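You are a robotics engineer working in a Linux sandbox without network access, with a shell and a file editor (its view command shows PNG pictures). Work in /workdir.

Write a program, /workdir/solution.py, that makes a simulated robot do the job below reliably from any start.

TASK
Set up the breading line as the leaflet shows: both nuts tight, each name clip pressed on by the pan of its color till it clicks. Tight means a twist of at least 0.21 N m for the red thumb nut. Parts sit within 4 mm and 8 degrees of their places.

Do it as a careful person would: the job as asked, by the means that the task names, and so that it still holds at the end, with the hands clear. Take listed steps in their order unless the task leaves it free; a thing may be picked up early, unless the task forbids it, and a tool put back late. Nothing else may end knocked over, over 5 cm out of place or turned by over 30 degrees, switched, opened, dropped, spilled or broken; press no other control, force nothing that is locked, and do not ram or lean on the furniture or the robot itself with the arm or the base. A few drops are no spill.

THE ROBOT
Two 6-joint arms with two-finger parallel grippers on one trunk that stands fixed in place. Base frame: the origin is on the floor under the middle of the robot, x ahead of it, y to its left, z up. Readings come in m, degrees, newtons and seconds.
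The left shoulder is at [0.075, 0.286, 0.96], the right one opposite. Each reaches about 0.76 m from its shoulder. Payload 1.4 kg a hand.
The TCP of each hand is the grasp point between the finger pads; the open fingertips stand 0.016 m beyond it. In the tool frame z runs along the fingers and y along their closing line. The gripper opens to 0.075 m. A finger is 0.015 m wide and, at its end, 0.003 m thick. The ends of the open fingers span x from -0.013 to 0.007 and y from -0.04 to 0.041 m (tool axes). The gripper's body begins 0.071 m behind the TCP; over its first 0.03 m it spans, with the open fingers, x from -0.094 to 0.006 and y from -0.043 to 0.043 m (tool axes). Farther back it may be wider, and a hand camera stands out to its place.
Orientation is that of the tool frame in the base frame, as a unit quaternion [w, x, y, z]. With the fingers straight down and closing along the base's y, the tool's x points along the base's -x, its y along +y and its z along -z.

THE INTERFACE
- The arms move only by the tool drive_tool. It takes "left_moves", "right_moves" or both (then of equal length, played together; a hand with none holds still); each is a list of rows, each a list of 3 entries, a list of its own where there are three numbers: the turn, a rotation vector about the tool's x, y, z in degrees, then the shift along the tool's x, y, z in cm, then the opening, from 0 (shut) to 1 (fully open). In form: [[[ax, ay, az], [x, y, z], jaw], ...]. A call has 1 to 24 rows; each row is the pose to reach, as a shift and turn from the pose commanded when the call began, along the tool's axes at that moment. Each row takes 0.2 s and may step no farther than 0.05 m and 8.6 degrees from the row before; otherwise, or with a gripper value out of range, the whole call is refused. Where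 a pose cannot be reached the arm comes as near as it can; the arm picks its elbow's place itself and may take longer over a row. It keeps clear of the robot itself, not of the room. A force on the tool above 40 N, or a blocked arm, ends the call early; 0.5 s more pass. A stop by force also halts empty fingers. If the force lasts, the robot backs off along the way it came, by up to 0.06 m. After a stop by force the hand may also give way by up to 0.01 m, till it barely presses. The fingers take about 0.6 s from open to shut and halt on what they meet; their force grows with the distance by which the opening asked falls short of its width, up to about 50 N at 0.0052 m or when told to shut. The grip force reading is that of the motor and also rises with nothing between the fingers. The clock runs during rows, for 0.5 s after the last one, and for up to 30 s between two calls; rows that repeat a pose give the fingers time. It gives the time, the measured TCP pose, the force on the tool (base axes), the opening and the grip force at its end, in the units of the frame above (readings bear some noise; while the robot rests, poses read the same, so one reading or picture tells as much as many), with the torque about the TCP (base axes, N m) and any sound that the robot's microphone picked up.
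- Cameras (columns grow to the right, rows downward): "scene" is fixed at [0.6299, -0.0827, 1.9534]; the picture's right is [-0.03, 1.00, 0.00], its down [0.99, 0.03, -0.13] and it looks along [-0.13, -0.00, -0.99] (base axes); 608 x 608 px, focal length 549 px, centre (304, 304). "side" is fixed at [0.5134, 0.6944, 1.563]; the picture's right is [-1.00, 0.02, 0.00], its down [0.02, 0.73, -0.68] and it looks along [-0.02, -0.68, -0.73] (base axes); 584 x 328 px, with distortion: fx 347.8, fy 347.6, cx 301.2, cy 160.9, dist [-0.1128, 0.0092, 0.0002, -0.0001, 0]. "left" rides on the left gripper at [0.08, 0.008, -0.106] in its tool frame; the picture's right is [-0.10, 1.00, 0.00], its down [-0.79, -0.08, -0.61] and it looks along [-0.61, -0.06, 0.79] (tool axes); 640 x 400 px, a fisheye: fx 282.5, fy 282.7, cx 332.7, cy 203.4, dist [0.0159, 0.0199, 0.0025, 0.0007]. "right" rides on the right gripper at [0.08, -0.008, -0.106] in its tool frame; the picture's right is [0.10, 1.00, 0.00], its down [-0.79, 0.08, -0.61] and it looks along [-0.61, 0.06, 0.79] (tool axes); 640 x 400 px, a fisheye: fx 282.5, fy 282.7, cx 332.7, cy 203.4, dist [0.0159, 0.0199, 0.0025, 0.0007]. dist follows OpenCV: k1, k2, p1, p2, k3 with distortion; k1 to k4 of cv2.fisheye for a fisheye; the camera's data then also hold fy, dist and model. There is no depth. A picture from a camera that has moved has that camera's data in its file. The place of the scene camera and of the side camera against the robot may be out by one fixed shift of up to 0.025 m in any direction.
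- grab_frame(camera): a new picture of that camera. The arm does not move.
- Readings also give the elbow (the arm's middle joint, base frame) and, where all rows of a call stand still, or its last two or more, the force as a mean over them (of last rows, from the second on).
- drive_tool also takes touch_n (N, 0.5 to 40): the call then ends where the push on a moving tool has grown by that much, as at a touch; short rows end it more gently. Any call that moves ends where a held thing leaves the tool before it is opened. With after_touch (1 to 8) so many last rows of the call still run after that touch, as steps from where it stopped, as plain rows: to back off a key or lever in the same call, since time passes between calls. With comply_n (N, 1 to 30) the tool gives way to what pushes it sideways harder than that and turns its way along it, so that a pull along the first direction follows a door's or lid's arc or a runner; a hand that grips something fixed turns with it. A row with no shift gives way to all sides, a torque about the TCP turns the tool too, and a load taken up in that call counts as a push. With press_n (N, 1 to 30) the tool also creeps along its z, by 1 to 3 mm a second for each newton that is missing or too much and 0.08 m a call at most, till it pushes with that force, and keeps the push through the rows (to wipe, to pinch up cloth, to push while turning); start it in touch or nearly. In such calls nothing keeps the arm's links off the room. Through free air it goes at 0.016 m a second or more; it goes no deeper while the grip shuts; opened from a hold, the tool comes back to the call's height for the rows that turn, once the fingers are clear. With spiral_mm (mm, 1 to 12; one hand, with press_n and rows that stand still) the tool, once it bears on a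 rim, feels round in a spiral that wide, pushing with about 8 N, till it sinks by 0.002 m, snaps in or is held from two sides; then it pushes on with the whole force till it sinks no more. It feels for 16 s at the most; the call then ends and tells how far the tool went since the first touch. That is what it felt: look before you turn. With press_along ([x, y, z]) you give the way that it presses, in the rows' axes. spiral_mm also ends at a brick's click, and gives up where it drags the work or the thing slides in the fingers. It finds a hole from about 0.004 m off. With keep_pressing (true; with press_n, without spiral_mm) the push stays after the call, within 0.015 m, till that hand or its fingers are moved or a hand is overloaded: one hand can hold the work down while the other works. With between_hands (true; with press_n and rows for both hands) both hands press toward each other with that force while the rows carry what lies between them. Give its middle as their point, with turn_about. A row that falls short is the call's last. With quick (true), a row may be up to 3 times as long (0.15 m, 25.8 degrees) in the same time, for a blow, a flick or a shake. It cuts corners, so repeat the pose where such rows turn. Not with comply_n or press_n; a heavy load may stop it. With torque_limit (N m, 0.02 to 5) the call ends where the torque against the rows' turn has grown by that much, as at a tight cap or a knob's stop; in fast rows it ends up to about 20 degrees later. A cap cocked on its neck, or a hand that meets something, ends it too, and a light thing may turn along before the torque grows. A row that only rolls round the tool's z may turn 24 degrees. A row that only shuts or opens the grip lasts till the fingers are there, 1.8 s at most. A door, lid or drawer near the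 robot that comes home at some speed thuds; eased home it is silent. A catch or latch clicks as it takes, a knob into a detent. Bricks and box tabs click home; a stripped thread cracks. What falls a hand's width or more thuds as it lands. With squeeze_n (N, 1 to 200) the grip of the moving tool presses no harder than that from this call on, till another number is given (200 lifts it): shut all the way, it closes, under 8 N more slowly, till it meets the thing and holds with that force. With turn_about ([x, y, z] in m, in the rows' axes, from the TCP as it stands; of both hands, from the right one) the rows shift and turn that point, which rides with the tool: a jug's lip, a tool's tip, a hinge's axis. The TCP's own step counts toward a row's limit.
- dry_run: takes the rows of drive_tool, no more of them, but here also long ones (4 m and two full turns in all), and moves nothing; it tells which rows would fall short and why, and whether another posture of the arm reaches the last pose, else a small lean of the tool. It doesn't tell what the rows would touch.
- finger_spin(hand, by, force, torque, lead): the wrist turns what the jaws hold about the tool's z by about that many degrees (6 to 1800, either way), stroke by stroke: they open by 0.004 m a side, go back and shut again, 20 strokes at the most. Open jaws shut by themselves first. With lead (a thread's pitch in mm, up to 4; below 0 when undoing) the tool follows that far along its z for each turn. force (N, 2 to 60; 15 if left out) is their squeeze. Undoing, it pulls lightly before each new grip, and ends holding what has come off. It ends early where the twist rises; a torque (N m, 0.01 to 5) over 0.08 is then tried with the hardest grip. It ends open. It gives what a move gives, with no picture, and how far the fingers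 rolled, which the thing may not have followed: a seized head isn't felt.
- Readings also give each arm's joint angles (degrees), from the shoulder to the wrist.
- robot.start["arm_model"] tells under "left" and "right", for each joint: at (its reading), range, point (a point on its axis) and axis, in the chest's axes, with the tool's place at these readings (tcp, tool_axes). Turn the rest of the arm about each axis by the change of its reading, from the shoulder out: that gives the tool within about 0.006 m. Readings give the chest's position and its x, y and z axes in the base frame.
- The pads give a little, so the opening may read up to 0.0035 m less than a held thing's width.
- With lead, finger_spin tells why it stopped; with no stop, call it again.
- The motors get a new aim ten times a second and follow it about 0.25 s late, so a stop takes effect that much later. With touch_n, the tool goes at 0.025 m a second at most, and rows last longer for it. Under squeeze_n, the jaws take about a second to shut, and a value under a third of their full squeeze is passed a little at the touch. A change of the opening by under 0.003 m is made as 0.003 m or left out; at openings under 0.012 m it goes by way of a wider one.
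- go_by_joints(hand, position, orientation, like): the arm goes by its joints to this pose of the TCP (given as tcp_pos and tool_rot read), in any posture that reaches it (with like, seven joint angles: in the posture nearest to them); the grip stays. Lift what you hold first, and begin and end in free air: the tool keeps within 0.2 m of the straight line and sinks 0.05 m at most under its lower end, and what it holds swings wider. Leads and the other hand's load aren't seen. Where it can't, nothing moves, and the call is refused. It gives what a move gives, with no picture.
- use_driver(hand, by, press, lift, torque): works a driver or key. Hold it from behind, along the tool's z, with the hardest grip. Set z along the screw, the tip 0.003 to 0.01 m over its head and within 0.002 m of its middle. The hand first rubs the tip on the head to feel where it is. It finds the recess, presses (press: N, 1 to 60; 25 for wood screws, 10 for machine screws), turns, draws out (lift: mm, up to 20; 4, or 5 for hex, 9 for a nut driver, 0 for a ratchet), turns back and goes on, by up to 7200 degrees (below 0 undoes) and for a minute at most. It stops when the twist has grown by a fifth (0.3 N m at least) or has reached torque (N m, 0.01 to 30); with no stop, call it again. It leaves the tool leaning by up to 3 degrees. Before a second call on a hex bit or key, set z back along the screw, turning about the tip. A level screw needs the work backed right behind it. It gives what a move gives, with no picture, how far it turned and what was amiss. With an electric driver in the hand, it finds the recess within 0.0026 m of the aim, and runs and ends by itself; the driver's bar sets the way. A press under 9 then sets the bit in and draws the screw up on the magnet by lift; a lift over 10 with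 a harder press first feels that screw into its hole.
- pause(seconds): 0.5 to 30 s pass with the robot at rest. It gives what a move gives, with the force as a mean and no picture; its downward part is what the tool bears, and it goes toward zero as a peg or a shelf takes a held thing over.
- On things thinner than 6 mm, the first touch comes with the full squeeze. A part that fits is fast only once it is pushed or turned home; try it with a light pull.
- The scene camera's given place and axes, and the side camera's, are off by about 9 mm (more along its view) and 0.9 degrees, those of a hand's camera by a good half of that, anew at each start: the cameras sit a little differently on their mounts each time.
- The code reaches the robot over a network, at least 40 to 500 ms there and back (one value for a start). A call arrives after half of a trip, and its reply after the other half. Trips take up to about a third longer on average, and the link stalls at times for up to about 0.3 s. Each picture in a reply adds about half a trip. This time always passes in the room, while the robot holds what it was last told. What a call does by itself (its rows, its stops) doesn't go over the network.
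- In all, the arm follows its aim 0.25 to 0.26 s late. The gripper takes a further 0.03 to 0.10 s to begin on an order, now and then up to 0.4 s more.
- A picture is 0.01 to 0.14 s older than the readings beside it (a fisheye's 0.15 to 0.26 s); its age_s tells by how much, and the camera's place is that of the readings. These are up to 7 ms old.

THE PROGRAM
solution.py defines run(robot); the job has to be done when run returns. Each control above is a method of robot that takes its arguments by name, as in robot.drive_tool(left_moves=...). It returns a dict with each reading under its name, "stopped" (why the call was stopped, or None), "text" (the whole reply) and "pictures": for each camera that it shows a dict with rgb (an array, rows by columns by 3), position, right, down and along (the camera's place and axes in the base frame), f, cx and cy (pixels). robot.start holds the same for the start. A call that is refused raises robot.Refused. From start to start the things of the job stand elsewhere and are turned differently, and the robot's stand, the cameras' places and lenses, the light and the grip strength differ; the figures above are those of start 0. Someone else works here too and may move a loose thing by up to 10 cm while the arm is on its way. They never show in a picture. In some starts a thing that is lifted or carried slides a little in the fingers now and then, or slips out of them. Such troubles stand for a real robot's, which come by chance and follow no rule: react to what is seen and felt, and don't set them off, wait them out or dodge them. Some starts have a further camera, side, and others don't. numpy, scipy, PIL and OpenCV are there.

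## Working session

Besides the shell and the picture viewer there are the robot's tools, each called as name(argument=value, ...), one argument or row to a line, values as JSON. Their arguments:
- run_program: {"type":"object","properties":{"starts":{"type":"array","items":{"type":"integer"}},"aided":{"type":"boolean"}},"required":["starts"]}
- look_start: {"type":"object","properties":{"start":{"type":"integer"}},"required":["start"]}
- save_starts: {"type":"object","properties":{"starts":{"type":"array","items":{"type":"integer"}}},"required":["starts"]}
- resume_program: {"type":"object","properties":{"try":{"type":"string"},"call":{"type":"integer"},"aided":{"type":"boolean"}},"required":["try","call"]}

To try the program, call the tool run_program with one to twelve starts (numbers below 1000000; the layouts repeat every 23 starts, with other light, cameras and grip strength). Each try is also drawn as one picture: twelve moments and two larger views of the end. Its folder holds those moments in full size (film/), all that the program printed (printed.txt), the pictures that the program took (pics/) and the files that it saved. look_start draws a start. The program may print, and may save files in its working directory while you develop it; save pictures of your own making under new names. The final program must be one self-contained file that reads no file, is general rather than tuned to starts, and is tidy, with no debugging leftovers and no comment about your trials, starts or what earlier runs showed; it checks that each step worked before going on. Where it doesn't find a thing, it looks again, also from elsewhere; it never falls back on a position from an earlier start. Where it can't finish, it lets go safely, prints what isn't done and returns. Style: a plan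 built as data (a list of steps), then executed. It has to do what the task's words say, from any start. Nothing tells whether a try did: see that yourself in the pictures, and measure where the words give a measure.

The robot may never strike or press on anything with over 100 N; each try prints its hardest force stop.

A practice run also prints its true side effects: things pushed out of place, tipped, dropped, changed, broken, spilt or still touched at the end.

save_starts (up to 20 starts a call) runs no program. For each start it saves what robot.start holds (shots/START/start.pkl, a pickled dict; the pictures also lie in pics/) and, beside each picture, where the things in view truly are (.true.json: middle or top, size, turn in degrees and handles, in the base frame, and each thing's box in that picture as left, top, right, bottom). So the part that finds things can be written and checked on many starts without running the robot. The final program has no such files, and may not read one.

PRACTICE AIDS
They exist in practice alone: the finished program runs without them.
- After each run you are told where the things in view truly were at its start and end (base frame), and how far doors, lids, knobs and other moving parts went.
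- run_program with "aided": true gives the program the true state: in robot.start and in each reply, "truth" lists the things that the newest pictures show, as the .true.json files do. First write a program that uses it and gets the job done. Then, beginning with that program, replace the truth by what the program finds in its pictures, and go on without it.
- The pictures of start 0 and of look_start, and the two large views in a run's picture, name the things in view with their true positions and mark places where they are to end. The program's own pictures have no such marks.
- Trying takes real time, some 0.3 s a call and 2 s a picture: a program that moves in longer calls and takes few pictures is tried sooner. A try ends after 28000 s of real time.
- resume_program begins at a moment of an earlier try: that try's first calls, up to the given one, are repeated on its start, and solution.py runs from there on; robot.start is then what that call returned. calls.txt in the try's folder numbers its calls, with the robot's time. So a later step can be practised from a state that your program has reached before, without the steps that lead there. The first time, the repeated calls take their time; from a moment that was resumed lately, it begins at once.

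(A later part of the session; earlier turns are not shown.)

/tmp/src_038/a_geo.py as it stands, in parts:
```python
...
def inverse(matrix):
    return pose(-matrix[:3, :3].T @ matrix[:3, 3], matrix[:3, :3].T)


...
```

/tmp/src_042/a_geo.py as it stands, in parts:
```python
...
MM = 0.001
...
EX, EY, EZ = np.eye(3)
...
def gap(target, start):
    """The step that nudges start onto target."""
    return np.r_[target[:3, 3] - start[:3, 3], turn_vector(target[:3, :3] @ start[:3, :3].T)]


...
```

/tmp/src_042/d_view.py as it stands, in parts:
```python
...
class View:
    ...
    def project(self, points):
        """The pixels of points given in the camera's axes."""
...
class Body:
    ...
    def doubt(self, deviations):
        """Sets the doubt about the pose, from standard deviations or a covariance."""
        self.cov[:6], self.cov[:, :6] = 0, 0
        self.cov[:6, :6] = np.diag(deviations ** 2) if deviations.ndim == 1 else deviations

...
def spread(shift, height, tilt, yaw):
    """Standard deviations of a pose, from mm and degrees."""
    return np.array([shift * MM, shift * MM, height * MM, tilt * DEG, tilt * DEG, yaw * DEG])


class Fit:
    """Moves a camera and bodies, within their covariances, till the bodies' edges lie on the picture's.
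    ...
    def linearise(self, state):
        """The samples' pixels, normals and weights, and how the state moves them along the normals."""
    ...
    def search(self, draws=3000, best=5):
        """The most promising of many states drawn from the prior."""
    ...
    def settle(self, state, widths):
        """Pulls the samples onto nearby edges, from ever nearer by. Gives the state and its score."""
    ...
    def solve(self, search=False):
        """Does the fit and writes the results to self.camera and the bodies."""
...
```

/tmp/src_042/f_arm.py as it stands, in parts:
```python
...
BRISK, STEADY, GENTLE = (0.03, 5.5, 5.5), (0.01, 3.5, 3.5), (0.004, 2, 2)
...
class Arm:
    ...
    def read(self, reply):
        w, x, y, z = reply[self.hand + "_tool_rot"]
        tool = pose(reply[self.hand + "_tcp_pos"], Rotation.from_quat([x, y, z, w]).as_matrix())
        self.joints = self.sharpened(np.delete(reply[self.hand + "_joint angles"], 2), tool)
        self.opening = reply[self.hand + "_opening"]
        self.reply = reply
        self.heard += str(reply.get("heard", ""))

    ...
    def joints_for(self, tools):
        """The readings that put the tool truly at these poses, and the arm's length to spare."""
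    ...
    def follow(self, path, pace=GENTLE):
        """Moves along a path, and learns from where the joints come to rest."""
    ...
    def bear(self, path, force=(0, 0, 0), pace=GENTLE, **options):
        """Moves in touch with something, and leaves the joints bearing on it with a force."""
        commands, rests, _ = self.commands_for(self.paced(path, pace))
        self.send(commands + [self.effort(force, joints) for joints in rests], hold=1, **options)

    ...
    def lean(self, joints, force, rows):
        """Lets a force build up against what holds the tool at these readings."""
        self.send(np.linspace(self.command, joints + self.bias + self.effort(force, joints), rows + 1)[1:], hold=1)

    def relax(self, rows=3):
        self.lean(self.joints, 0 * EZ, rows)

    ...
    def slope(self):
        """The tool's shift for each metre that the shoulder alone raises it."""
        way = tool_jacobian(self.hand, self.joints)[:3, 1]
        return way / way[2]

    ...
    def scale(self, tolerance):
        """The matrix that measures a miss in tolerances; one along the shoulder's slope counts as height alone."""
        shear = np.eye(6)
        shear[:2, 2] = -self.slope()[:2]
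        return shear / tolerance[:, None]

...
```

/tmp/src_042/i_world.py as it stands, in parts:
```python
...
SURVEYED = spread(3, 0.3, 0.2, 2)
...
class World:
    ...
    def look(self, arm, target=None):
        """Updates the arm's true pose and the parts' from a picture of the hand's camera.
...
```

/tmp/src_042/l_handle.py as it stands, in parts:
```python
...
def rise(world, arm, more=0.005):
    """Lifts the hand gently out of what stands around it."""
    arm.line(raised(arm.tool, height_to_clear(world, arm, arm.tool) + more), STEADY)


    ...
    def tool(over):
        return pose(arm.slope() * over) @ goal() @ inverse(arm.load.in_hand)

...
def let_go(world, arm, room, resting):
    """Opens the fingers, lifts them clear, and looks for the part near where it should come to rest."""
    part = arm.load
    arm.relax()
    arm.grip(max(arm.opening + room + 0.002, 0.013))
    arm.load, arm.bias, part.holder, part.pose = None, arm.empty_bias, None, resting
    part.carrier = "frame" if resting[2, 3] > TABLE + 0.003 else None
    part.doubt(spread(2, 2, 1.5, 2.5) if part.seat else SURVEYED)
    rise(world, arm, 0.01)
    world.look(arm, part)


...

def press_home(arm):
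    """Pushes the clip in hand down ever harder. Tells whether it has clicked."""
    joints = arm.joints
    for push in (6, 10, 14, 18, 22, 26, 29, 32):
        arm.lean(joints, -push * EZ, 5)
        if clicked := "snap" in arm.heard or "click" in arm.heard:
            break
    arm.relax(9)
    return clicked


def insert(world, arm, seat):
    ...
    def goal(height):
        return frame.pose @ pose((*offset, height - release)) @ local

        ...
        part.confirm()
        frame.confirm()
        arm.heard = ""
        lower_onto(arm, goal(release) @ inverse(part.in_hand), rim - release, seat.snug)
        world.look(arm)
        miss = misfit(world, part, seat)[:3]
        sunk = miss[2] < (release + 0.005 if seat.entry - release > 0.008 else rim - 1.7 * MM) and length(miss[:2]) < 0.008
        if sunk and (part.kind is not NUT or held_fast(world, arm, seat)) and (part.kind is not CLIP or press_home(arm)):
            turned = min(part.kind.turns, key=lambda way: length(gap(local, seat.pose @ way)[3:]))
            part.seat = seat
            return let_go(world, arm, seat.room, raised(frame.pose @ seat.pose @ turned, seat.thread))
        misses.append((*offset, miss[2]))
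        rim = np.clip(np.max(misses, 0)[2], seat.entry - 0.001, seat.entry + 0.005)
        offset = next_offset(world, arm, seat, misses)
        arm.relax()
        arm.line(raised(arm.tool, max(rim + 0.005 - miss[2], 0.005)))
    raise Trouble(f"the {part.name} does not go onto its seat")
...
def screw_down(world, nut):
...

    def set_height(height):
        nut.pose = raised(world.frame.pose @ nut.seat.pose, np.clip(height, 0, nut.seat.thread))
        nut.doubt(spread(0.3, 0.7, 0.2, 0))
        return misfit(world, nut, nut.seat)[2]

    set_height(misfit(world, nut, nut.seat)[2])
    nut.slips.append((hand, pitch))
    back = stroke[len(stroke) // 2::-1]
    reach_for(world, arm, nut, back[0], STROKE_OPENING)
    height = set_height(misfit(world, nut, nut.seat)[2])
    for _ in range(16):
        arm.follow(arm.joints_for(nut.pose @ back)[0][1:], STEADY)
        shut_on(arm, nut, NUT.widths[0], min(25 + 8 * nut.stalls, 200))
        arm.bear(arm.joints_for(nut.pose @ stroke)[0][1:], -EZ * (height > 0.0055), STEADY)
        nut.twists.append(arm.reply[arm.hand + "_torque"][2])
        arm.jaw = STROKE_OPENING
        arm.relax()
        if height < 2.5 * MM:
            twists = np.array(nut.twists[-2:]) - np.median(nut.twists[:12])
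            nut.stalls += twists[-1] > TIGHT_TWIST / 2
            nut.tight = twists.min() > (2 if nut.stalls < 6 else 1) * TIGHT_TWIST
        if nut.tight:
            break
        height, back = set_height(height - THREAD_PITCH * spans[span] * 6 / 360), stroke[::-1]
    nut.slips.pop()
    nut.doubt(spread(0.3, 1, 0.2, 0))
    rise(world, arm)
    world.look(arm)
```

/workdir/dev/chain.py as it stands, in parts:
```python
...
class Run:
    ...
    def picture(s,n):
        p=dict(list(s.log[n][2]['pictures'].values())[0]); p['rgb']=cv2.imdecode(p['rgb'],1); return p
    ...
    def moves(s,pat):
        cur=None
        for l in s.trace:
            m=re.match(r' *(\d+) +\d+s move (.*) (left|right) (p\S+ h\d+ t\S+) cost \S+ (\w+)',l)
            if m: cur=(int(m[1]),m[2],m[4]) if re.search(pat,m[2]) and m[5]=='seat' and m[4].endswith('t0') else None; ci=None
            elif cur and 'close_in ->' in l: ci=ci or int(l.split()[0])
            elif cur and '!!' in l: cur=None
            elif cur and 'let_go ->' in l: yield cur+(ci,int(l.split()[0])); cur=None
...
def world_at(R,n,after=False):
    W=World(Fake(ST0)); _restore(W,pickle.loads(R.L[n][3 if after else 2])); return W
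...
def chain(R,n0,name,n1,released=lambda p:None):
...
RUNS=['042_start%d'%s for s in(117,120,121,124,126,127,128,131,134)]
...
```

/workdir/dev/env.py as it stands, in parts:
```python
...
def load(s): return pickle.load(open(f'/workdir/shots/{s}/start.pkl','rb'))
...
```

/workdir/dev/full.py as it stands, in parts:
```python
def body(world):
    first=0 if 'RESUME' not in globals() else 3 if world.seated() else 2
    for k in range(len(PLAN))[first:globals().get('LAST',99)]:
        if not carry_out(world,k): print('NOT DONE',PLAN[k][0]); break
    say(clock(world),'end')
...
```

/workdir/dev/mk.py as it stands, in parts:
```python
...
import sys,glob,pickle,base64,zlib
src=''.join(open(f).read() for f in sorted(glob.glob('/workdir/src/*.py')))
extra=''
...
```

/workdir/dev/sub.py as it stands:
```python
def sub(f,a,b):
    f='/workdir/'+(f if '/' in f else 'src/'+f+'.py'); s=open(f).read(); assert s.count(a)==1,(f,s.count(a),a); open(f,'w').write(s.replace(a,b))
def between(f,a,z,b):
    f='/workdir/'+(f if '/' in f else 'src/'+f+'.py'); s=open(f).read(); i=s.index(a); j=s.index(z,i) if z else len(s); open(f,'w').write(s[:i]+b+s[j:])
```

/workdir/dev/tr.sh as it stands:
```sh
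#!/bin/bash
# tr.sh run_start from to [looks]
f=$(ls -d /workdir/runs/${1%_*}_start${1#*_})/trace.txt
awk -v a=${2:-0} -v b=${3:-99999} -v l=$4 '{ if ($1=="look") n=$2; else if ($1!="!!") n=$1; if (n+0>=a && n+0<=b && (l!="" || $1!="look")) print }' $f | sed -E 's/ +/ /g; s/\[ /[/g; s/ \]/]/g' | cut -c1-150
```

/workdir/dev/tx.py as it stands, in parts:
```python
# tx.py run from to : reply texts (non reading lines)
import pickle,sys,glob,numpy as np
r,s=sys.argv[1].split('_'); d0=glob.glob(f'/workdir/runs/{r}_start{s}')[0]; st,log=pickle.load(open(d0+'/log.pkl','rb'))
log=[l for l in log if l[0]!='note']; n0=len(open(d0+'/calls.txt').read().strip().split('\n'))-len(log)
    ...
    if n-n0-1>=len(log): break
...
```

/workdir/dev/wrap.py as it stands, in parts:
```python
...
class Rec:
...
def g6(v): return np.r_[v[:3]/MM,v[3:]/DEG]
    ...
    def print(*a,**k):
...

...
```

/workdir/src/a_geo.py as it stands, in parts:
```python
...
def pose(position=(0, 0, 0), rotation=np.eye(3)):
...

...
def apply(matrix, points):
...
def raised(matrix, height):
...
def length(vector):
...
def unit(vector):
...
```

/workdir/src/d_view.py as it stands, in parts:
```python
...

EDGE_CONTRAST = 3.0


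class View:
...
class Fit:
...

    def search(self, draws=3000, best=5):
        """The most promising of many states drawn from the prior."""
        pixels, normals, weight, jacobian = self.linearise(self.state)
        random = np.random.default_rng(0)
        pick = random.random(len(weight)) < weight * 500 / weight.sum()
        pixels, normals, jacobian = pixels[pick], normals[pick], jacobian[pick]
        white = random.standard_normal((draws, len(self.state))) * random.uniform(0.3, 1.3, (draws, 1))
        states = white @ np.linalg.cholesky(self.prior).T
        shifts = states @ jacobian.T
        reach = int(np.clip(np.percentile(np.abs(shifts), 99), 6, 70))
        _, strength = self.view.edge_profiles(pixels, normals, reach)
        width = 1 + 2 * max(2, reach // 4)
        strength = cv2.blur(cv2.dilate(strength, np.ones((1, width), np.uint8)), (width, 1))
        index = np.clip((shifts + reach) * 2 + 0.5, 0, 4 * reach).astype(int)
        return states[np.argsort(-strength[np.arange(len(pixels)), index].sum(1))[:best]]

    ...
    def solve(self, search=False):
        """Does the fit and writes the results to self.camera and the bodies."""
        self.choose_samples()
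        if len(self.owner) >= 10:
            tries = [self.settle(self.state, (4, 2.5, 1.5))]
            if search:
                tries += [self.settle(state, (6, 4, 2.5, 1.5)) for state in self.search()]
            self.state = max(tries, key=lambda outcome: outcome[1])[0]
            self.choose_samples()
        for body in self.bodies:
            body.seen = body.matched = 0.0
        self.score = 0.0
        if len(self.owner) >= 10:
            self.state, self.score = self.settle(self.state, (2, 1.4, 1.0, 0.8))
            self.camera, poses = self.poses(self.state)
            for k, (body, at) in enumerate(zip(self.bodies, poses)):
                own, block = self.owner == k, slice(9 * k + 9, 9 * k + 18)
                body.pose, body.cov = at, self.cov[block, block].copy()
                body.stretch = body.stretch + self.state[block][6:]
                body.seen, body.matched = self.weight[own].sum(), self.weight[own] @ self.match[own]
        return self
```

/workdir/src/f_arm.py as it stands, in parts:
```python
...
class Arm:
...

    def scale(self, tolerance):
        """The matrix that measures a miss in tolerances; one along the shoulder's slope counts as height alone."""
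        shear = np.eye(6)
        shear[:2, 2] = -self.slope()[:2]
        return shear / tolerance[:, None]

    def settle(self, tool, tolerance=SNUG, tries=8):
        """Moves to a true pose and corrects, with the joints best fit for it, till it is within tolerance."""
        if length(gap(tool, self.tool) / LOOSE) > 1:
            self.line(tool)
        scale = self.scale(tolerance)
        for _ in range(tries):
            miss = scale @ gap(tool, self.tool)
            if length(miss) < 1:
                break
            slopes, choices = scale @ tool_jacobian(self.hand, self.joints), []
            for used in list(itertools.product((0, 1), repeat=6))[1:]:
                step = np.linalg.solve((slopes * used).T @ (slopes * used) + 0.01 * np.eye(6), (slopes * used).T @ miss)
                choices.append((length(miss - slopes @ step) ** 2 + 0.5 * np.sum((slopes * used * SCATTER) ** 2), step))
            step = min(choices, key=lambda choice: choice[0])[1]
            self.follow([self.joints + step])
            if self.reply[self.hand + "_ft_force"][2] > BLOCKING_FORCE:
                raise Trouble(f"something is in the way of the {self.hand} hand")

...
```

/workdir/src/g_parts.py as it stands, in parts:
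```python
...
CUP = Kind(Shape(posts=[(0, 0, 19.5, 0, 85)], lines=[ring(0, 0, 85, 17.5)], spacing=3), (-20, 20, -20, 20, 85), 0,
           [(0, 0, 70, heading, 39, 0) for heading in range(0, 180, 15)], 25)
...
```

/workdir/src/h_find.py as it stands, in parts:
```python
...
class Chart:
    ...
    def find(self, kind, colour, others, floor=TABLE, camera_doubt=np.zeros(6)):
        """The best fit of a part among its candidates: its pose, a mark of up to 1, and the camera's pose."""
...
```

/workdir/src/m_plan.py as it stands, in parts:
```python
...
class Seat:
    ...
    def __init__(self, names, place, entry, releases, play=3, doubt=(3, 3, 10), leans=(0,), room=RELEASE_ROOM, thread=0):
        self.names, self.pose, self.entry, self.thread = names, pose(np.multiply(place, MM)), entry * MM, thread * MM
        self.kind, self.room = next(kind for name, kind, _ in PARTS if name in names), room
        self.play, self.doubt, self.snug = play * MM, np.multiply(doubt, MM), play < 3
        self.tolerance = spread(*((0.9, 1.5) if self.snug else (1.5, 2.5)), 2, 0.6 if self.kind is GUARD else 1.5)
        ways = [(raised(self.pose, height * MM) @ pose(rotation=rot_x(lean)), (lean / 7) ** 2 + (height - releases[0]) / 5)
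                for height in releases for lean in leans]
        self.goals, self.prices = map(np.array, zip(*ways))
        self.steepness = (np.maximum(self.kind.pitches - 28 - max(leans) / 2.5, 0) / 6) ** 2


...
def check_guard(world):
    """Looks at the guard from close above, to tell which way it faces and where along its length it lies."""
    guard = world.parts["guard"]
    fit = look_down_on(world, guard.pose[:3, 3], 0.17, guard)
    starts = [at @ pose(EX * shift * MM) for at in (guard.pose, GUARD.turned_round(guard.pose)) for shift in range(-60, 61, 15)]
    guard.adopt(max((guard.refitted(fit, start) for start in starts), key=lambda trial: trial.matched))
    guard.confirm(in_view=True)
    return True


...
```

View /workdir/v/a.png

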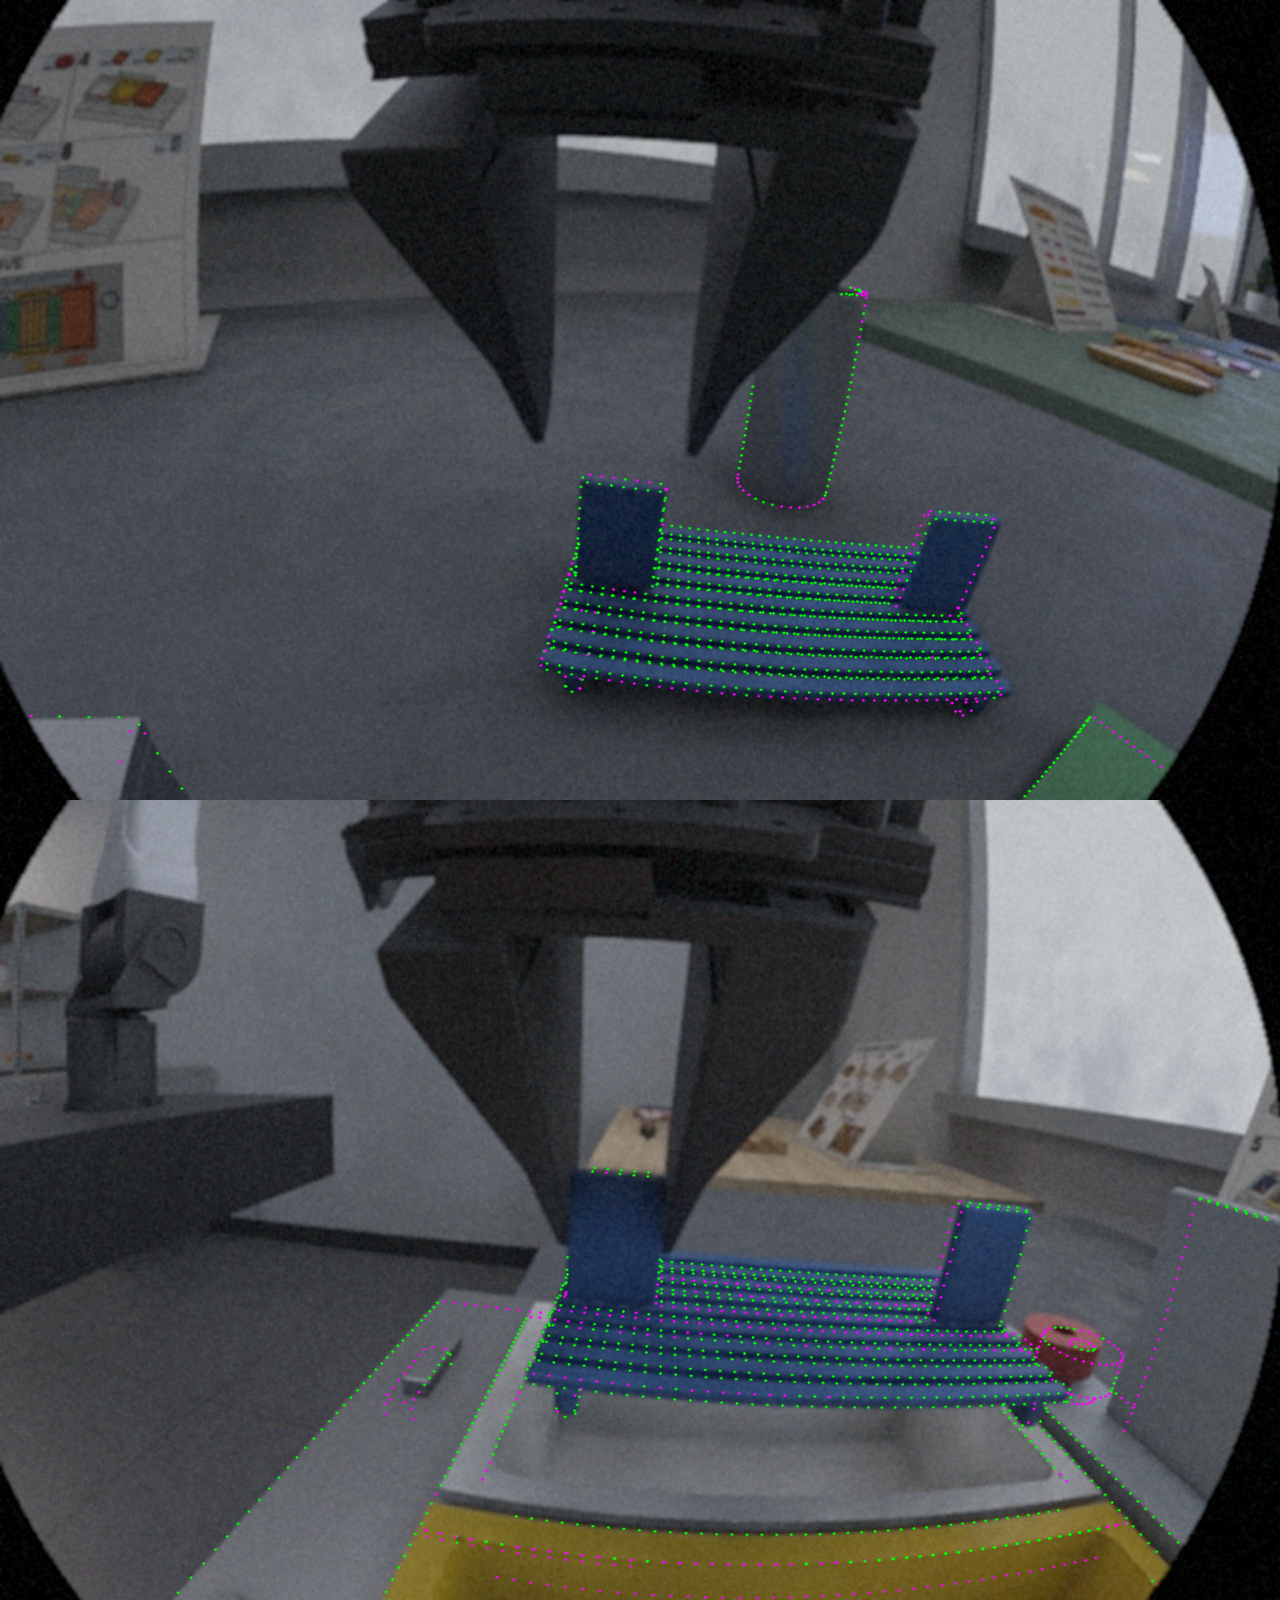

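```bash
cd /workdir && export OMP_NUM_THREADS=1 OPENBLAS_NUM_THREADS=1; grep -n "solve(\|\.search(" src/*.py | cut -c1-170; cat > dev/t_lock2.py <<'E'
exec(open('/workdir/dev/chain.py').read().split("if __name__")[0])
exec(sys.argv[2] if len(sys.argv)>2 else '')
rng=np.random.default_rng(1); res=[]; T=0
for t in RUNS[:int(sys.argv[1])]:
    R=Run(t)
    for n0,name,g,ci,n1 in R.moves('.'):
        held=[n for n in sorted(R.L) if n0<n<=n1 and pickle.loads(R.L[n][2])['parts'][name]['holder']]; n=held[1]
        B=world_at(R,n,True); a=[a for a in B.arms if a.hand==R.L[n][1]][0]; ref=inverse(B.frame.pose)@a.tool
        W=world_at(R,n); arm=[a for a in W.arms if a.hand==R.L[n][1]][0]; p=W.parts[name]
        d=unit(rng.standard_normal(3))*rng.uniform(4,11)*MM*(1,1,.5); r=rng.standard_normal(6)*.35
        if (t,n)!=('042_start120',1100): arm.errors=arm.errors+np.r_[r,d,0,0]
        else: ref[0,3]+=.009
        W.robot.next={'pictures':{arm.hand:R.picture(n)}}; t0=time.process_time(); fit=W.look(arm,p); T+=time.process_time()-t0
        e=g6(gap(inverse(W.frame.pose)@arm.tool,ref)); res.append(length(e[:3]))
        if res[-1]>3.5: print(t[-3:],n,name,g,e.round(1),'%.2f/%d vs %.2f'%(W.frame.agreement,W.frame.seen,B.frame.agreement))
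res=np.array(res); print(len(res),'bad',(res>3.5).sum(),'median',np.median(res).round(2),'cpu',T/len(res))
E
python dev/t_lock2.py 6 | tail -22
```

```text
src/d_view.py:184:                step = np.linalg.solve(normal, jacobian.T @ (trust * miss) - self.stiffness @ state)
src/d_view.py:191:    def solve(self, search=False):
src/d_view.py:197:                tries += [self.settle(state, (6, 4, 2.5, 1.5)) for state in self.search()]
src/f_arm.py:59:        return joints + np.linalg.solve(slopes.T @ slopes + np.eye(6) / 0.05 ** 2, slopes.T @ miss)
src/f_arm.py:112:        fit = Fit(view, self.stated_mount, cov, [fingers]).solve(search=True)
src/f_arm.py:232:                step = np.linalg.solve((slopes * used).T @ (slopes * used) + 0.01 * np.eye(6), (slopes * used).T @ miss)
src/h_find.py:109:                fit = Fit(self.view, self.camera, np.diag(camera_doubt ** 2), [body]).solve(search=True)
src/h_find.py:119:        return max(sheets, key=lambda sheet: Fit(self.view, self.camera, np.zeros((6, 6)), [sheet]).solve(True).score)
src/i_world.py:37:        Fit(fit.view, fit.camera, np.zeros((6, 6)), [trial], others).solve(True)
src/i_world.py:114:        fit = Fit(view, camera, np.diag(spread(0, 6, 0.4, 0) ** 2), list(self.parts.values())).solve()
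src/i_world.py:139:        Fit(view, self.scene_camera, np.zeros((6, 6)), [frame, *riders]).solve(True)
src/i_world.py:158:        fit = Fit(view, camera, cov, bodies).solve(search=target is not None)
117 1242 cup p20 h2 t0 [-0.3 -5.7  1.8  0.5 -0.3 -0.2] 0.70/134 vs 0.73
120 1100 sifting grid p35 h1 t0 [-8.8 -0.  -0.1  0.  -0.1  0. ] 0.42/70 vs 0.42
121 899 white pan p28 h2 t0 [-14.3  -5.9  -2.4   0.3  -0.7   1. ] 0.33/163 vs 0.72
121 1080 draining grid p28 h3 t0 [ 1.  -2.8 -1.9  0.9 -0.   0.1] 0.45/162 vs 0.61
124 1139 sifting grid p35 h3 t0 [-10.2  -0.2  -0.1   0.1   0.   -0. ] 0.50/73 vs 0.71
126 1085 yellow pan p20 h12 t0 [-0.1 -9.   2.   0.6  0.4  0.6] 0.37/164 vs 0.76
126 1113 draining grid p28 h3 t0 [-4.8  0.5  0.1 -0.2 -0.4  0.1] 0.70/82 vs 0.75
127 1157 bridge 1 p10 h0 t0 [-10.7  -8.5   2.9   0.1  -1.8  -0.3] 0.45/180 vs 0.63
69 bad 8 median 0.33 cpu 0.9532324858985501
```

```bash
cd /workdir && export OMP_NUM_THREADS=1 OPENBLAS_NUM_THREADS=1; python - <<'E'
exec(open('/workdir/dev/sub.py').read())
sub('d_view','''    def search(self, draws=3000, best=5):
        """The most promising of many states drawn from the prior."""
        pixels, normals, weight, jacobian = self.linearise(self.state)
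        random = np.random.default_rng(0)
''','''    def search(self, width, draws=3000, best=5):
        """The most promising of many states drawn from the prior, with the camera's doubt so many times wider."""
        pixels, normals, weight, jacobian = self.linearise(self.state)
        weight = weight / np.sqrt(np.bincount(self.owner, weight))[self.owner]
        if width > 1:
            weight[self.carriers[self.owner] == 0] *= 1e-3
        random = np.random.default_rng(0)
''')
sub('d_view','''        states = white @ np.linalg.cholesky(self.prior).T
''','''        white[:, :6] *= width
        white[:, 6:] /= width
        states = white @ np.linalg.cholesky(self.prior).T
''')
sub('d_view','''        width = 1 + 2 * max(2, reach // 4)
        strength = cv2.blur(cv2.dilate(strength, np.ones((1, width), np.uint8)), (width, 1))''','''        blur = 1 + 2 * max(2, reach // 4)
        strength = cv2.blur(cv2.dilate(strength, np.ones((1, blur), np.uint8)), (blur, 1))''')
sub('d_view','''    def solve(self, search=False):
        """Does the fit and writes the results to self.camera and the bodies."""''','''    def solve(self, searches=()):
        """Does the fit, after searches of some widths, and writes the results to self.camera and the bodies."""''')
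sub('d_view','''            if search:
                tries += [self.settle(state, (6, 4, 2.5, 1.5)) for state in self.search()]
''','''            tries += [self.settle(state, (6, 4, 2.5, 1.5)) for width in searches for state in self.search(width)]
''')
sub('d_view','''EDGE_CONTRAST = 3.0
''','''EDGE_CONTRAST = 3.0
NEAR, NEAR_AND_FAR = (1,), (1, 3)
''')
import re,glob
for f in glob.glob('/workdir/src/*.py'):
    s=open(f).read(); s=s.replace('.solve(search=True)','.solve(NEAR)').replace('.solve(True)','.solve(NEAR)').replace('.solve(search=target is not None)','.solve(NEAR_AND_FAR if target else ())'); open(f,'w').write(s)
E
sed -i 's/solve(True)/solve(NEAR)/; s/solve(search=True)/solve(NEAR)/' dev/*.py
(python dev/t_lock2.py 6 > /tmp/o1 & python dev/t_lock2.py 6 "NEAR_AND_FAR=(1,2.2,4)" > /tmp/o2; wait); cat /tmp/o1 /tmp/o2
```

```text
69 bad 0 median 0.29 cpu 1.656437434811594
69 bad 0 median 0.3 cpu 2.3656761691159414
```

```bash
cd /workdir && export OMP_NUM_THREADS=1 OPENBLAS_NUM_THREADS=1; python - <<'E'
exec(open('/workdir/dev/sub.py').read())
sub('d_view','''        states = white @ np.linalg.cholesky(self.prior).T
        shifts = states @ jacobian.T
''','''        steps = white @ np.linalg.cholesky(self.prior).T
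        shifts = steps @ jacobian.T
''')
sub('d_view','return states[np.argsort(','return self.state + steps[np.argsort(')
sub('i_world','''        fit = Fit(view, camera, cov, bodies).solve(NEAR_AND_FAR if target else ())
''','''        fit = Fit(view, camera, cov, bodies)
        fit.state[:6] = gap(arm.tool @ arm.mount, camera)
        fit.solve(NEAR_AND_FAR if target else ())
''')
E
dev/tr.sh 042_121 495 540 l; dev/tr.sh 042_121 735 760 l;  dev/tr.sh 042_124 895 965 l; python dev/tx.py 042_121 520 526 | cut -c1-260; python dev/tx.py 042_124 921 923 | cut -c1-260
```

```text
 496 1241s stroke right T 0.0 o26.7 TRUE(-110 98 z65 yaw103 tilt0)
 502 1260s stroke right T 0.08 o26.7 TRUE(-110 98 z65 yaw15 tilt0)
 508 1279s stroke right T 0.06 o26.5 TRUE(-110 98 z64 yaw-72 tilt0)
 514 1298s stroke right T 0.09 o26.5 TRUE(-110 98 z64 yaw-161 tilt0)
 520 1317s stroke right T 0.41 o27.0 TRUE(-110 98 z64 yaw152 tilt0)
!! STOP 525 stopped in row 21 (right hand): the held thing left the tool; the commanded pose is now th
!! Trouble in 'tighten the thumb nuts': the right arm was stopped: stopped in row 21 (right hand): the held thing left the tool; the commanded pose is
 526 1335s recover 
 530 1344s recover -> 0.84 0.85 0.80 0.80 0.76 0.84 0.82 0.89 0.83 0.92 0.63
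 530 1344s screw_down nut 1
 look 532 [-0.2 0. 0.2 0.1 0. -0.] frame 0.72/559 nut 1 0.79/40
 look 534 [-0.2 0.1 0.1 0.1 -0.1 0.] frame 0.71/507 nut 1 0.78/39
 look 536 [0.1 0.5 0.1 0. 0.1 0.1] frame 0.71/414 nut 1 0.77/40
 739 1959s stroke right T 0.26 o26.2 TRUE(110 98 z64 yaw21 tilt0)
 745 1976s stroke right T 0.36 o27.0 TRUE(110 98 z64 yaw6 tilt0)
!! STOP 750 stopped in row 21 (right hand): the held thing left the tool; the commanded pose is now th
!! Trouble in 'tighten the thumb nuts': the right arm was stopped: stopped in row 21 (right hand): the held thing left the tool; the commanded pose is
 751 1993s recover 
 756 2005s recover -> 0.84 0.85 0.80 0.80 0.77 0.84 0.82 0.89 0.82 0.92 0.64
 756 2005s screw_down nut 2
 look 759 [-0.1 1.1 -0.1 0.5 -0.1 0.] frame 0.65/536 nut 2 0.84/55
 895 2346s stroke right T 0.09 o27.0 TRUE(110 99 z65 yaw-88 tilt0)
 899 2359s stroke right T 0.07 o26.6 TRUE(110 99 z64 yaw-136 tilt0)
 903 2372s stroke right T 0.07 o27.2 TRUE(110 99 z64 yaw177 tilt0)
 907 2385s stroke right T 0.05 o26.7 TRUE(110 99 z64 yaw129 tilt0)
 911 2398s stroke right T 0.19 o26.7 TRUE(110 99 z64 yaw81 tilt0)
 915 2411s stroke right T 0.28 o26.9 TRUE(110 99 z64 yaw64 tilt0)
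 919 2424s stroke right T 0.41 o26.9 TRUE(110 99 z64 yaw59 tilt0)
!! STOP 923 stopped in row 15 (right hand): the held thing left the tool; the commanded pose is now th
!! Trouble in 'tighten the thumb nuts': the right arm was stopped: stopped in row 15 (right hand): the held thing left the tool; the commanded pose is
 924 2437s recover 
 929 2449s recover -> 0.86 0.86 0.86 0.80 0.79 0.87 0.81 0.85 0.83 0.90 0.85
 929 2449s screw_down nut 2
 look 932 [-0.1 -0.2 -0. -0. 0.1 -0.] frame 0.63/430 nut 2 0.75/60
 look 935 [-0.4 0.6 0.2 -0. 0.2 0.1] frame 0.64/450 nut 2 0.74/62
 look 937 [-0.5 -0.3 -0.2 -0.1 0.2 0.] frame 0.62/457 nut 2 0.79/62
!! Trouble in 'tighten the thumb nuts': the fingers did not close on the nut 2
 940 2482s recover 
 946 2497s recover -> 0.86 0.86 0.86 0.80 0.79 0.87 0.80 0.85 0.83 0.90 0.85
 946 2497s screw_down nut 2
 look 949 [0.2 -0.1 0.5 -0.1 -0.1 -0.2] frame 0.64/480 nut 2 0.78/58
 look 953 [0.2 0.2 0.5 -0.1 -0.1 0.] frame 0.60/475 nut 2 0.76/61
 look 957 [-0.1 -0.5 0.1 -0. -0. -0.] frame 0.62/478 nut 2 0.72/62
 962 2543s stroke right T 0.44 o26.3 TRUE(110 99 z64 yaw52 tilt0)
520 drive r 7 [0.3451, -0.317, 0.8235] [-11.4, 12.6, 128.6, 40.4, 90.9, 104.8] F [2.4, -2.3, -0.3] o 0.027
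521 drive r 4 [0.3454, -0.3177, 0.8235] [-11.6, 12.6, 128.5, 40.4, 90.9, 105.3] F [0.7, 0.0, -1.1] o 0.037
522 drive r 24 [0.3442, -0.3141, 0.8249] [-7.5, 22.0, 115.7, 44.1, 90.4, 33.4] F [-4.4, 0.3, 0.1] o 0.037
523 drive r 8 [0.3439, -0.3146, 0.8253] [-6.2, 22.6, 114.8, 44.4, 90.3, 22.5] F [-0.2, -0.1, -1.1] o 0.037
524 drive r 2 [0.3443, -0.3141, 0.8253] [-6.2, 22.5, 114.8, 44.3, 90.2, 22.6] F [-0.2, 0.2, 0.4] o 0.027
525 drive r 24 [0.3458, -0.3351, 0.8227] [-12.9, 15.9, 123.8, 41.3, 94.8, 82.3] F [0.7, 0.0, -0.4] o 0.0 stopped in row 21 (right hand): the held thing left the tool; the commanded pose is now the measured one
526 go_by r 0 [0.3457, -0.3356, 0.8227] [-12.9, 15.9, 123.8, 41.3, 94.8, 82.3] F [0.1, -0.1, 1.1] o 0.0
921 drive r 21 [0.5923, -0.0778, 0.837] [15.9, 61.8, 48.0, 46.9, 53.7, -58.1] F [-0.8, -0.2, -0.1] o 0.037
922 drive r 2 [0.5879, -0.0779, 0.8347] [15.9, 61.8, 48.5, 47.5, 53.4, -57.9] F [-4.3, -0.3, 0.2] o 0.026
923 drive r 21 [0.5918, -0.0743, 0.8419] [19.8, 47.0, 78.7, 11.8, 74.0, -18.2] F [-0.4, 0.5, 0.6] o 0.0 stopped in row 15 (right hand): the held thing left the tool; the commanded pose is now the measured one
```

```bash
cd /workdir && export OMP_NUM_THREADS=1 OPENBLAS_NUM_THREADS=1; cat dev/t_slip.py | head -30; cat > dev/t_slips.py <<'E'
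import pickle,glob,sys,numpy as np
for d in sorted(glob.glob('/workdir/runs/0[2-9]*')):
    if len(sys.argv)>1 and d.split('/')[-1]<sys.argv[1]: continue
    try: tr=open(d+'/trace.txt').read().split('\n')
    except FileNotFoundError: continue
    for k,l in enumerate(tr):
        if 'STOP' in l and 'left the tool' in l:
            mv=[m for m in tr[:k] if ' move ' in m or 'screw_down nut' in m or 'tow_frame' in m][-1]
            if 'move' not in mv: continue
            n=int(l.split()[2]); st,log=pickle.load(open(d+'/log.pkl','rb')); log=[x for x in log if x[0]!='note']; n0=len(open(d+'/calls.txt').read().strip().split('\n'))-len(log)
            h='left' if '(left' in l else 'right'; r=log[n-n0-1][2]; name=mv.split('move ')[1].split(' '+h)[0].rstrip(' 12').split()
            T=next((x[2]['truth'] for x in log[n-n0:] if x[0]=='grab_frame' and x[1]['camera']=='scene' and x[2].get('truth')),[])
            o=[o for o in T if all(w in o['name'] for w in name)]; o=min(o,key=lambda o:np.linalg.norm(np.array(o['centre'][:2])-r[h+'_tcp_pos'][:2])) if o else None
            print(d.split('/')[-1],n,mv.split('move ')[1][:60],'|',l[l.find('row'):][:7],'of',len(log[n-n0-1][1].get(h+'_moves',[])),'calls since',n-int(mv.split()[0]),r[h+'_tcp_pos'],o and (o['centre'],o['tilt']))
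E
python dev/t_slips.py
```

```text
import pickle,glob,numpy as np
for d in ['/workdir/runs/029_start17','/workdir/runs/035_start7','/workdir/runs/038_start104']:
    try: st,log=pickle.load(open(d+'/log.pkl','rb'))
    except Exception as e: continue
    log=[l for l in log if l[0]!='note']
    for i,(name,k,r) in enumerate(log):
        if name!='grab_frame' and r.get('stopped') and 'left the tool' in r['stopped']:
            h='left' if 'left_moves' in k else 'right'; print(d)
            for name,k,r in log[max(0,i-7):i+2]:
                if name=='grab_frame': print('  pic'); continue
                print('  ',r['time_s'],len(k.get(h+'_moves',[])),r[h+'_tcp_pos'],r[h+'_opening'],k.get('squeeze_n'),(r['stopped'] or '')[:50],r.get('heard'))
029_start17 320 orange pan left p35 h2 t0 cost 1.4 seat | row 21  of 24 calls since 16 [0.5797, 0.24, 0.8837] ([0.579, 0.255, 0.826], 0)
035_start7 209 orange pan left p35 h13 t0 cost 2.5 seat | row 7 ( of 24 calls since 10 [0.4098, 0.2131, 0.8873] ([0.412, 0.294, 0.765], 0)
038_start104 1485 draining grid right p20 h2 t0 cost 3.0 seat | row 8 ( of 24 calls since 20 [0.522, -0.5378, 0.9036] ([0.541, -0.561, 0.761], 0)
042_start121 957 yellow pan right p28 h13 t0 cost 2.1 seat | row 8 ( of 24 calls since 15 [0.4398, 0.0397, 0.8825] ([0.419, 0.12, 0.765], 0)
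042_start123 831 white pan left p10 h2 t0 cost 0.6 seat | row 22  of 24 calls since 15 [0.4493, 0.1255, 0.8968] ([0.449, 0.103, 0.819], 18)
```

```bash
cd /workdir && export OMP_NUM_THREADS=1 OPENBLAS_NUM_THREADS=1; python - <<'E'
exec(open('/workdir/dev/sub.py').read())
# miss measured at the held part's foot
between('f_arm','    def scale(self, tolerance):','    def settle(self','''    def scale(self, tolerance):
        """The matrix that measures a miss in tolerances, at the foot of the part in hand if there is one.
        A miss along the shoulder's slope counts as height alone."""
        shear = np.eye(6)
        if self.load:
            shear[:3, 3:] = np.cross(self.tool[:3, :3] @ self.load.in_hand[:3, 3], np.eye(3))
        shear[:2] -= np.outer(self.slope()[:2], shear[2])
        return shear / tolerance[:, None]

''')
sub('d_view','''                body.seen, body.matched = self.weight[own].sum(), self.weight[own] @ self.match[own]
        return self
''','''                body.seen, body.matched = self.weight[own].sum(), self.weight[own] @ self.match[own]
        return self

    def blank_others(self, body):
        """Takes the other bodies' edges out of the picture, so that they lend this one no support."""
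        for k, other in enumerate(self.bodies):
            if other is not body and other.seen:
                ends = self.points[self.owner == k, None] + self.steps[self.owner == k, None] * [[-0.5], [0.5]]
                lines = self.view.project(apply(inverse(self.camera) @ other.pose, ends))
                cv2.polylines(self.view.usable, lines.round().astype(np.int32), False, 0, 2)
''')
sub('m_plan','''    starts = [at @ pose(EX * shift * MM) for at''','''    fit.blank_others(guard)
    starts = [at @ pose(EX * shift * MM) for at''')
sub('l_handle','''    part.doubt(spread(2, 2, 1.5, 2.5) if part.seat else SURVEYED)
''','''    part.doubt(part.seat.settling if part.seat else SURVEYED)
''')
sub('m_plan','''        self.tolerance = spread(''','''        self.settling = spread(2, 2, 1.5, 2.5) if self.snug or self.kind is CUP else spread(2, 0.1, 0.2, 2.5)
        self.tolerance = spread(''')
sub('l_handle','''def press_home(arm):
    """Pushes the clip in hand down ever harder. Tells whether it has clicked."""
    joints = arm.joints
    for push in (6, 10, 14, 18, 22, 26, 29, 32):
        arm.lean(joints, -push * EZ, 5)
        if clicked := "snap" in arm.heard or "click" in arm.heard:
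            break
    arm.relax(9)
    return clicked
''','''def clicked(arm):
    """Whether a catch was heard to take, and not to let go again since."""
    return max(arm.heard.rfind("snap"), arm.heard.rfind("click")) > arm.heard.rfind("pop")


def press_home(arm):
    """Pushes the clip in hand down ever harder. Tells whether it has clicked."""
    joints = arm.joints
    for push in (6, 10, 14, 18, 22, 26, 29, 32):
        arm.lean(joints, -push * EZ, 5)
        if home := clicked(arm):
            break
    arm.lean(joints, -2 * EZ, 9)
    return home


def centre(world, arm, goal):
    """Corrects the sideways drift of a part that has been lowered into a seat with play, just over goal()."""
    for _ in range(3):
        miss = gap(goal(), arm.tool @ arm.load.in_hand)
        if length(miss[:2]) < 1.3 * MM and miss[2] > -0.004:
            break
        arm.settle(raised(goal(), 0.001) @ inverse(arm.load.in_hand), spread(1, 3, 3, 2), tries=4)
        world.look(arm)
''')
sub('l_handle','''            turned = min(part.kind.turns, key''','''            if not seat.snug:
                offset = np.zeros(2)
                centre(world, arm, lambda: goal(release))
            turned = min(part.kind.turns, key''')
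sub('l_handle','''        arm.bear(arm.joints_for(nut.pose @ stroke)[0][1:], -EZ * (height > 0.0055), STEADY)
''','''        arm.bear(arm.joints_for(nut.pose @ stroke)[0][1:], -EZ * (height > 0.0055), STEADY)
''')
sub('l_handle','''    back = stroke[len(stroke) // 2::-1]
    reach_for''','''    back = stroke[len(stroke) // 2::-1]
    reach_for''')
sub('l_handle','''    for _ in range(16):
        arm.follow(arm.joints_for(nut.pose @ back)[0][1:], STEADY)
''','''    for _ in range(16):
        if nut.stalls and len(stroke) > 9:
            stroke, back = stroke[1:-1], back[:-1]
        arm.follow(arm.joints_for(nut.pose @ back)[0][1:], STEADY)
''')
sub('l_handle','''    rise(world, arm)
    world.look(arm)
''','''    rise(world, arm)
    world.look(arm, nut)
''')
E
sed -n '/^def screw_down/,$p' src/l_handle.py; cat dev/t_face.py | head -30
```

```text
def screw_down(world, nut):
    """Gives a nut some strokes down its stud. At the bottom the grip hardens till it meets enough twist."""
    tools = world.frame.pose @ nut.seat.pose @ STROKES
    costs, firsts, spans = stroke_costs(tool_costs(world.arms, world.terrain(nut), tools, STROKE_OPENING))
    for hand, pitch in nut.slips:
        costs[hand, pitch] += MISHAP_COST
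    if costs.min() > 100 or len(nut.twists) > 150:
        raise Trouble(f"the {nut.name} cannot be turned tight")
    hand, pitch, first, span = np.unravel_index(costs.argmin(), costs.shape)
    arm, stroke = world.arms[hand], STROKES[pitch, firsts[first]:firsts[first] + spans[span] + 1][::-1]

    def set_height(height):
        nut.pose = raised(world.frame.pose @ nut.seat.pose, np.clip(height, 0, nut.seat.thread))
        nut.doubt(spread(0.3, 0.7, 0.2, 0))
        return misfit(world, nut, nut.seat)[2]

    set_height(misfit(world, nut, nut.seat)[2])
    nut.slips.append((hand, pitch))
    back = stroke[len(stroke) // 2::-1]
    reach_for(world, arm, nut, back[0], STROKE_OPENING)
    height = set_height(misfit(world, nut, nut.seat)[2])
    for _ in range(16):
        if nut.stalls and len(stroke) > 9:
            stroke, back = stroke[1:-1], back[:-1]
        arm.follow(arm.joints_for(nut.pose @ back)[0][1:], STEADY)
        shut_on(arm, nut, NUT.widths[0], min(25 + 8 * nut.stalls, 200))
        arm.bear(arm.joints_for(nut.pose @ stroke)[0][1:], -EZ * (height > 0.0055), STEADY)
        nut.twists.append(arm.reply[arm.hand + "_torque"][2])
        arm.jaw = STROKE_OPENING
        arm.relax()
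        if height < 2.5 * MM:
            twists = np.array(nut.twists[-2:]) - np.median(nut.twists[:12])
            nut.stalls += twists[-1] > TIGHT_TWIST / 2
            nut.tight = twists.min() > (2 if nut.stalls < 6 else 1) * TIGHT_TWIST
        if nut.tight:
            break
        height, back = set_height(height - THREAD_PITCH * spans[span] * 6 / 360), stroke[::-1]
    nut.slips.pop()
    nut.doubt(spread(0.3, 1, 0.2, 0))
    rise(world, arm)
    world.look(arm, nut)


import sys,re
exec(open('/workdir/dev/offline.py').read())
for run in sys.argv[1:]:
    run,*ns=run.split(':'); run=run.replace('_','_start'); d=rundir(run); P=pictures(run); S,L=pickle.load(open(d+'/states.pkl','rb'))
    log=[l for l in pickle.load(open(d+'/log.pkl','rb'))[1] if l[0]!='note']; n0=len(open(d+'/calls.txt').read().strip().split('\n'))-len(log)
    ns=[int(n) for n in ns] or [int(l.split()[0]) for l in open(d+'/trace.txt') if 'look_down_on' in l and int(l.split()[0])<40][:1]
    for n in ns:
        h=[l[1] for l in L if l[0]==n][0]; w=state_world(run,n); arm=[a for a in w.arms if a.hand==h][0]; g=w.parts['guard']
        view=View(P[n]); mask_gripper(view,arm.mount,arm.opening); fit=Fit(view,arm.tool@arm.mount,np.zeros((6,6)),list(w.parts.values()))
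        T=log[n-n0-1][2].get('truth'); T=T['things'] if isinstance(T,dict) else T or []
        c=[o for o in T if o['name']=='splash guard'][0]; tp=true_pose(c); t0=time.time(); out=[]
        f=[o for o in T if o['name']=='breading frame']
        if f: tp=w.frame.pose@inverse(flat_pose(*f[0]['centre'][:2],f[0]['yaw'])@pose((-0.0275,-0.0015,0)))@tp
        for at in (g.pose,GUARD.turned_round(g.pose)):
            tr=[g.refitted(fit,at@pose((s*MM,0,0))) for s in range(-60,61,15)]; b=max(tr,key=lambda t:t.matched); e=inverse(tp)@b.pose
            out.append('%.0f/%.0f (%.1f %.1f yaw%.0f)'%(b.matched,b.seen,*e[:2,3]/MM,yaw_of(e)))
        e=inverse(tp)@g.pose
        print(run,n,'now %.0f/%.0f (%.1f %.1f yaw%.0f)'%(g.matched,g.seen,*e[:2,3]/MM,yaw_of(e)),'|',' | '.join(out),'%.1fs'%(time.time()-t0))
```

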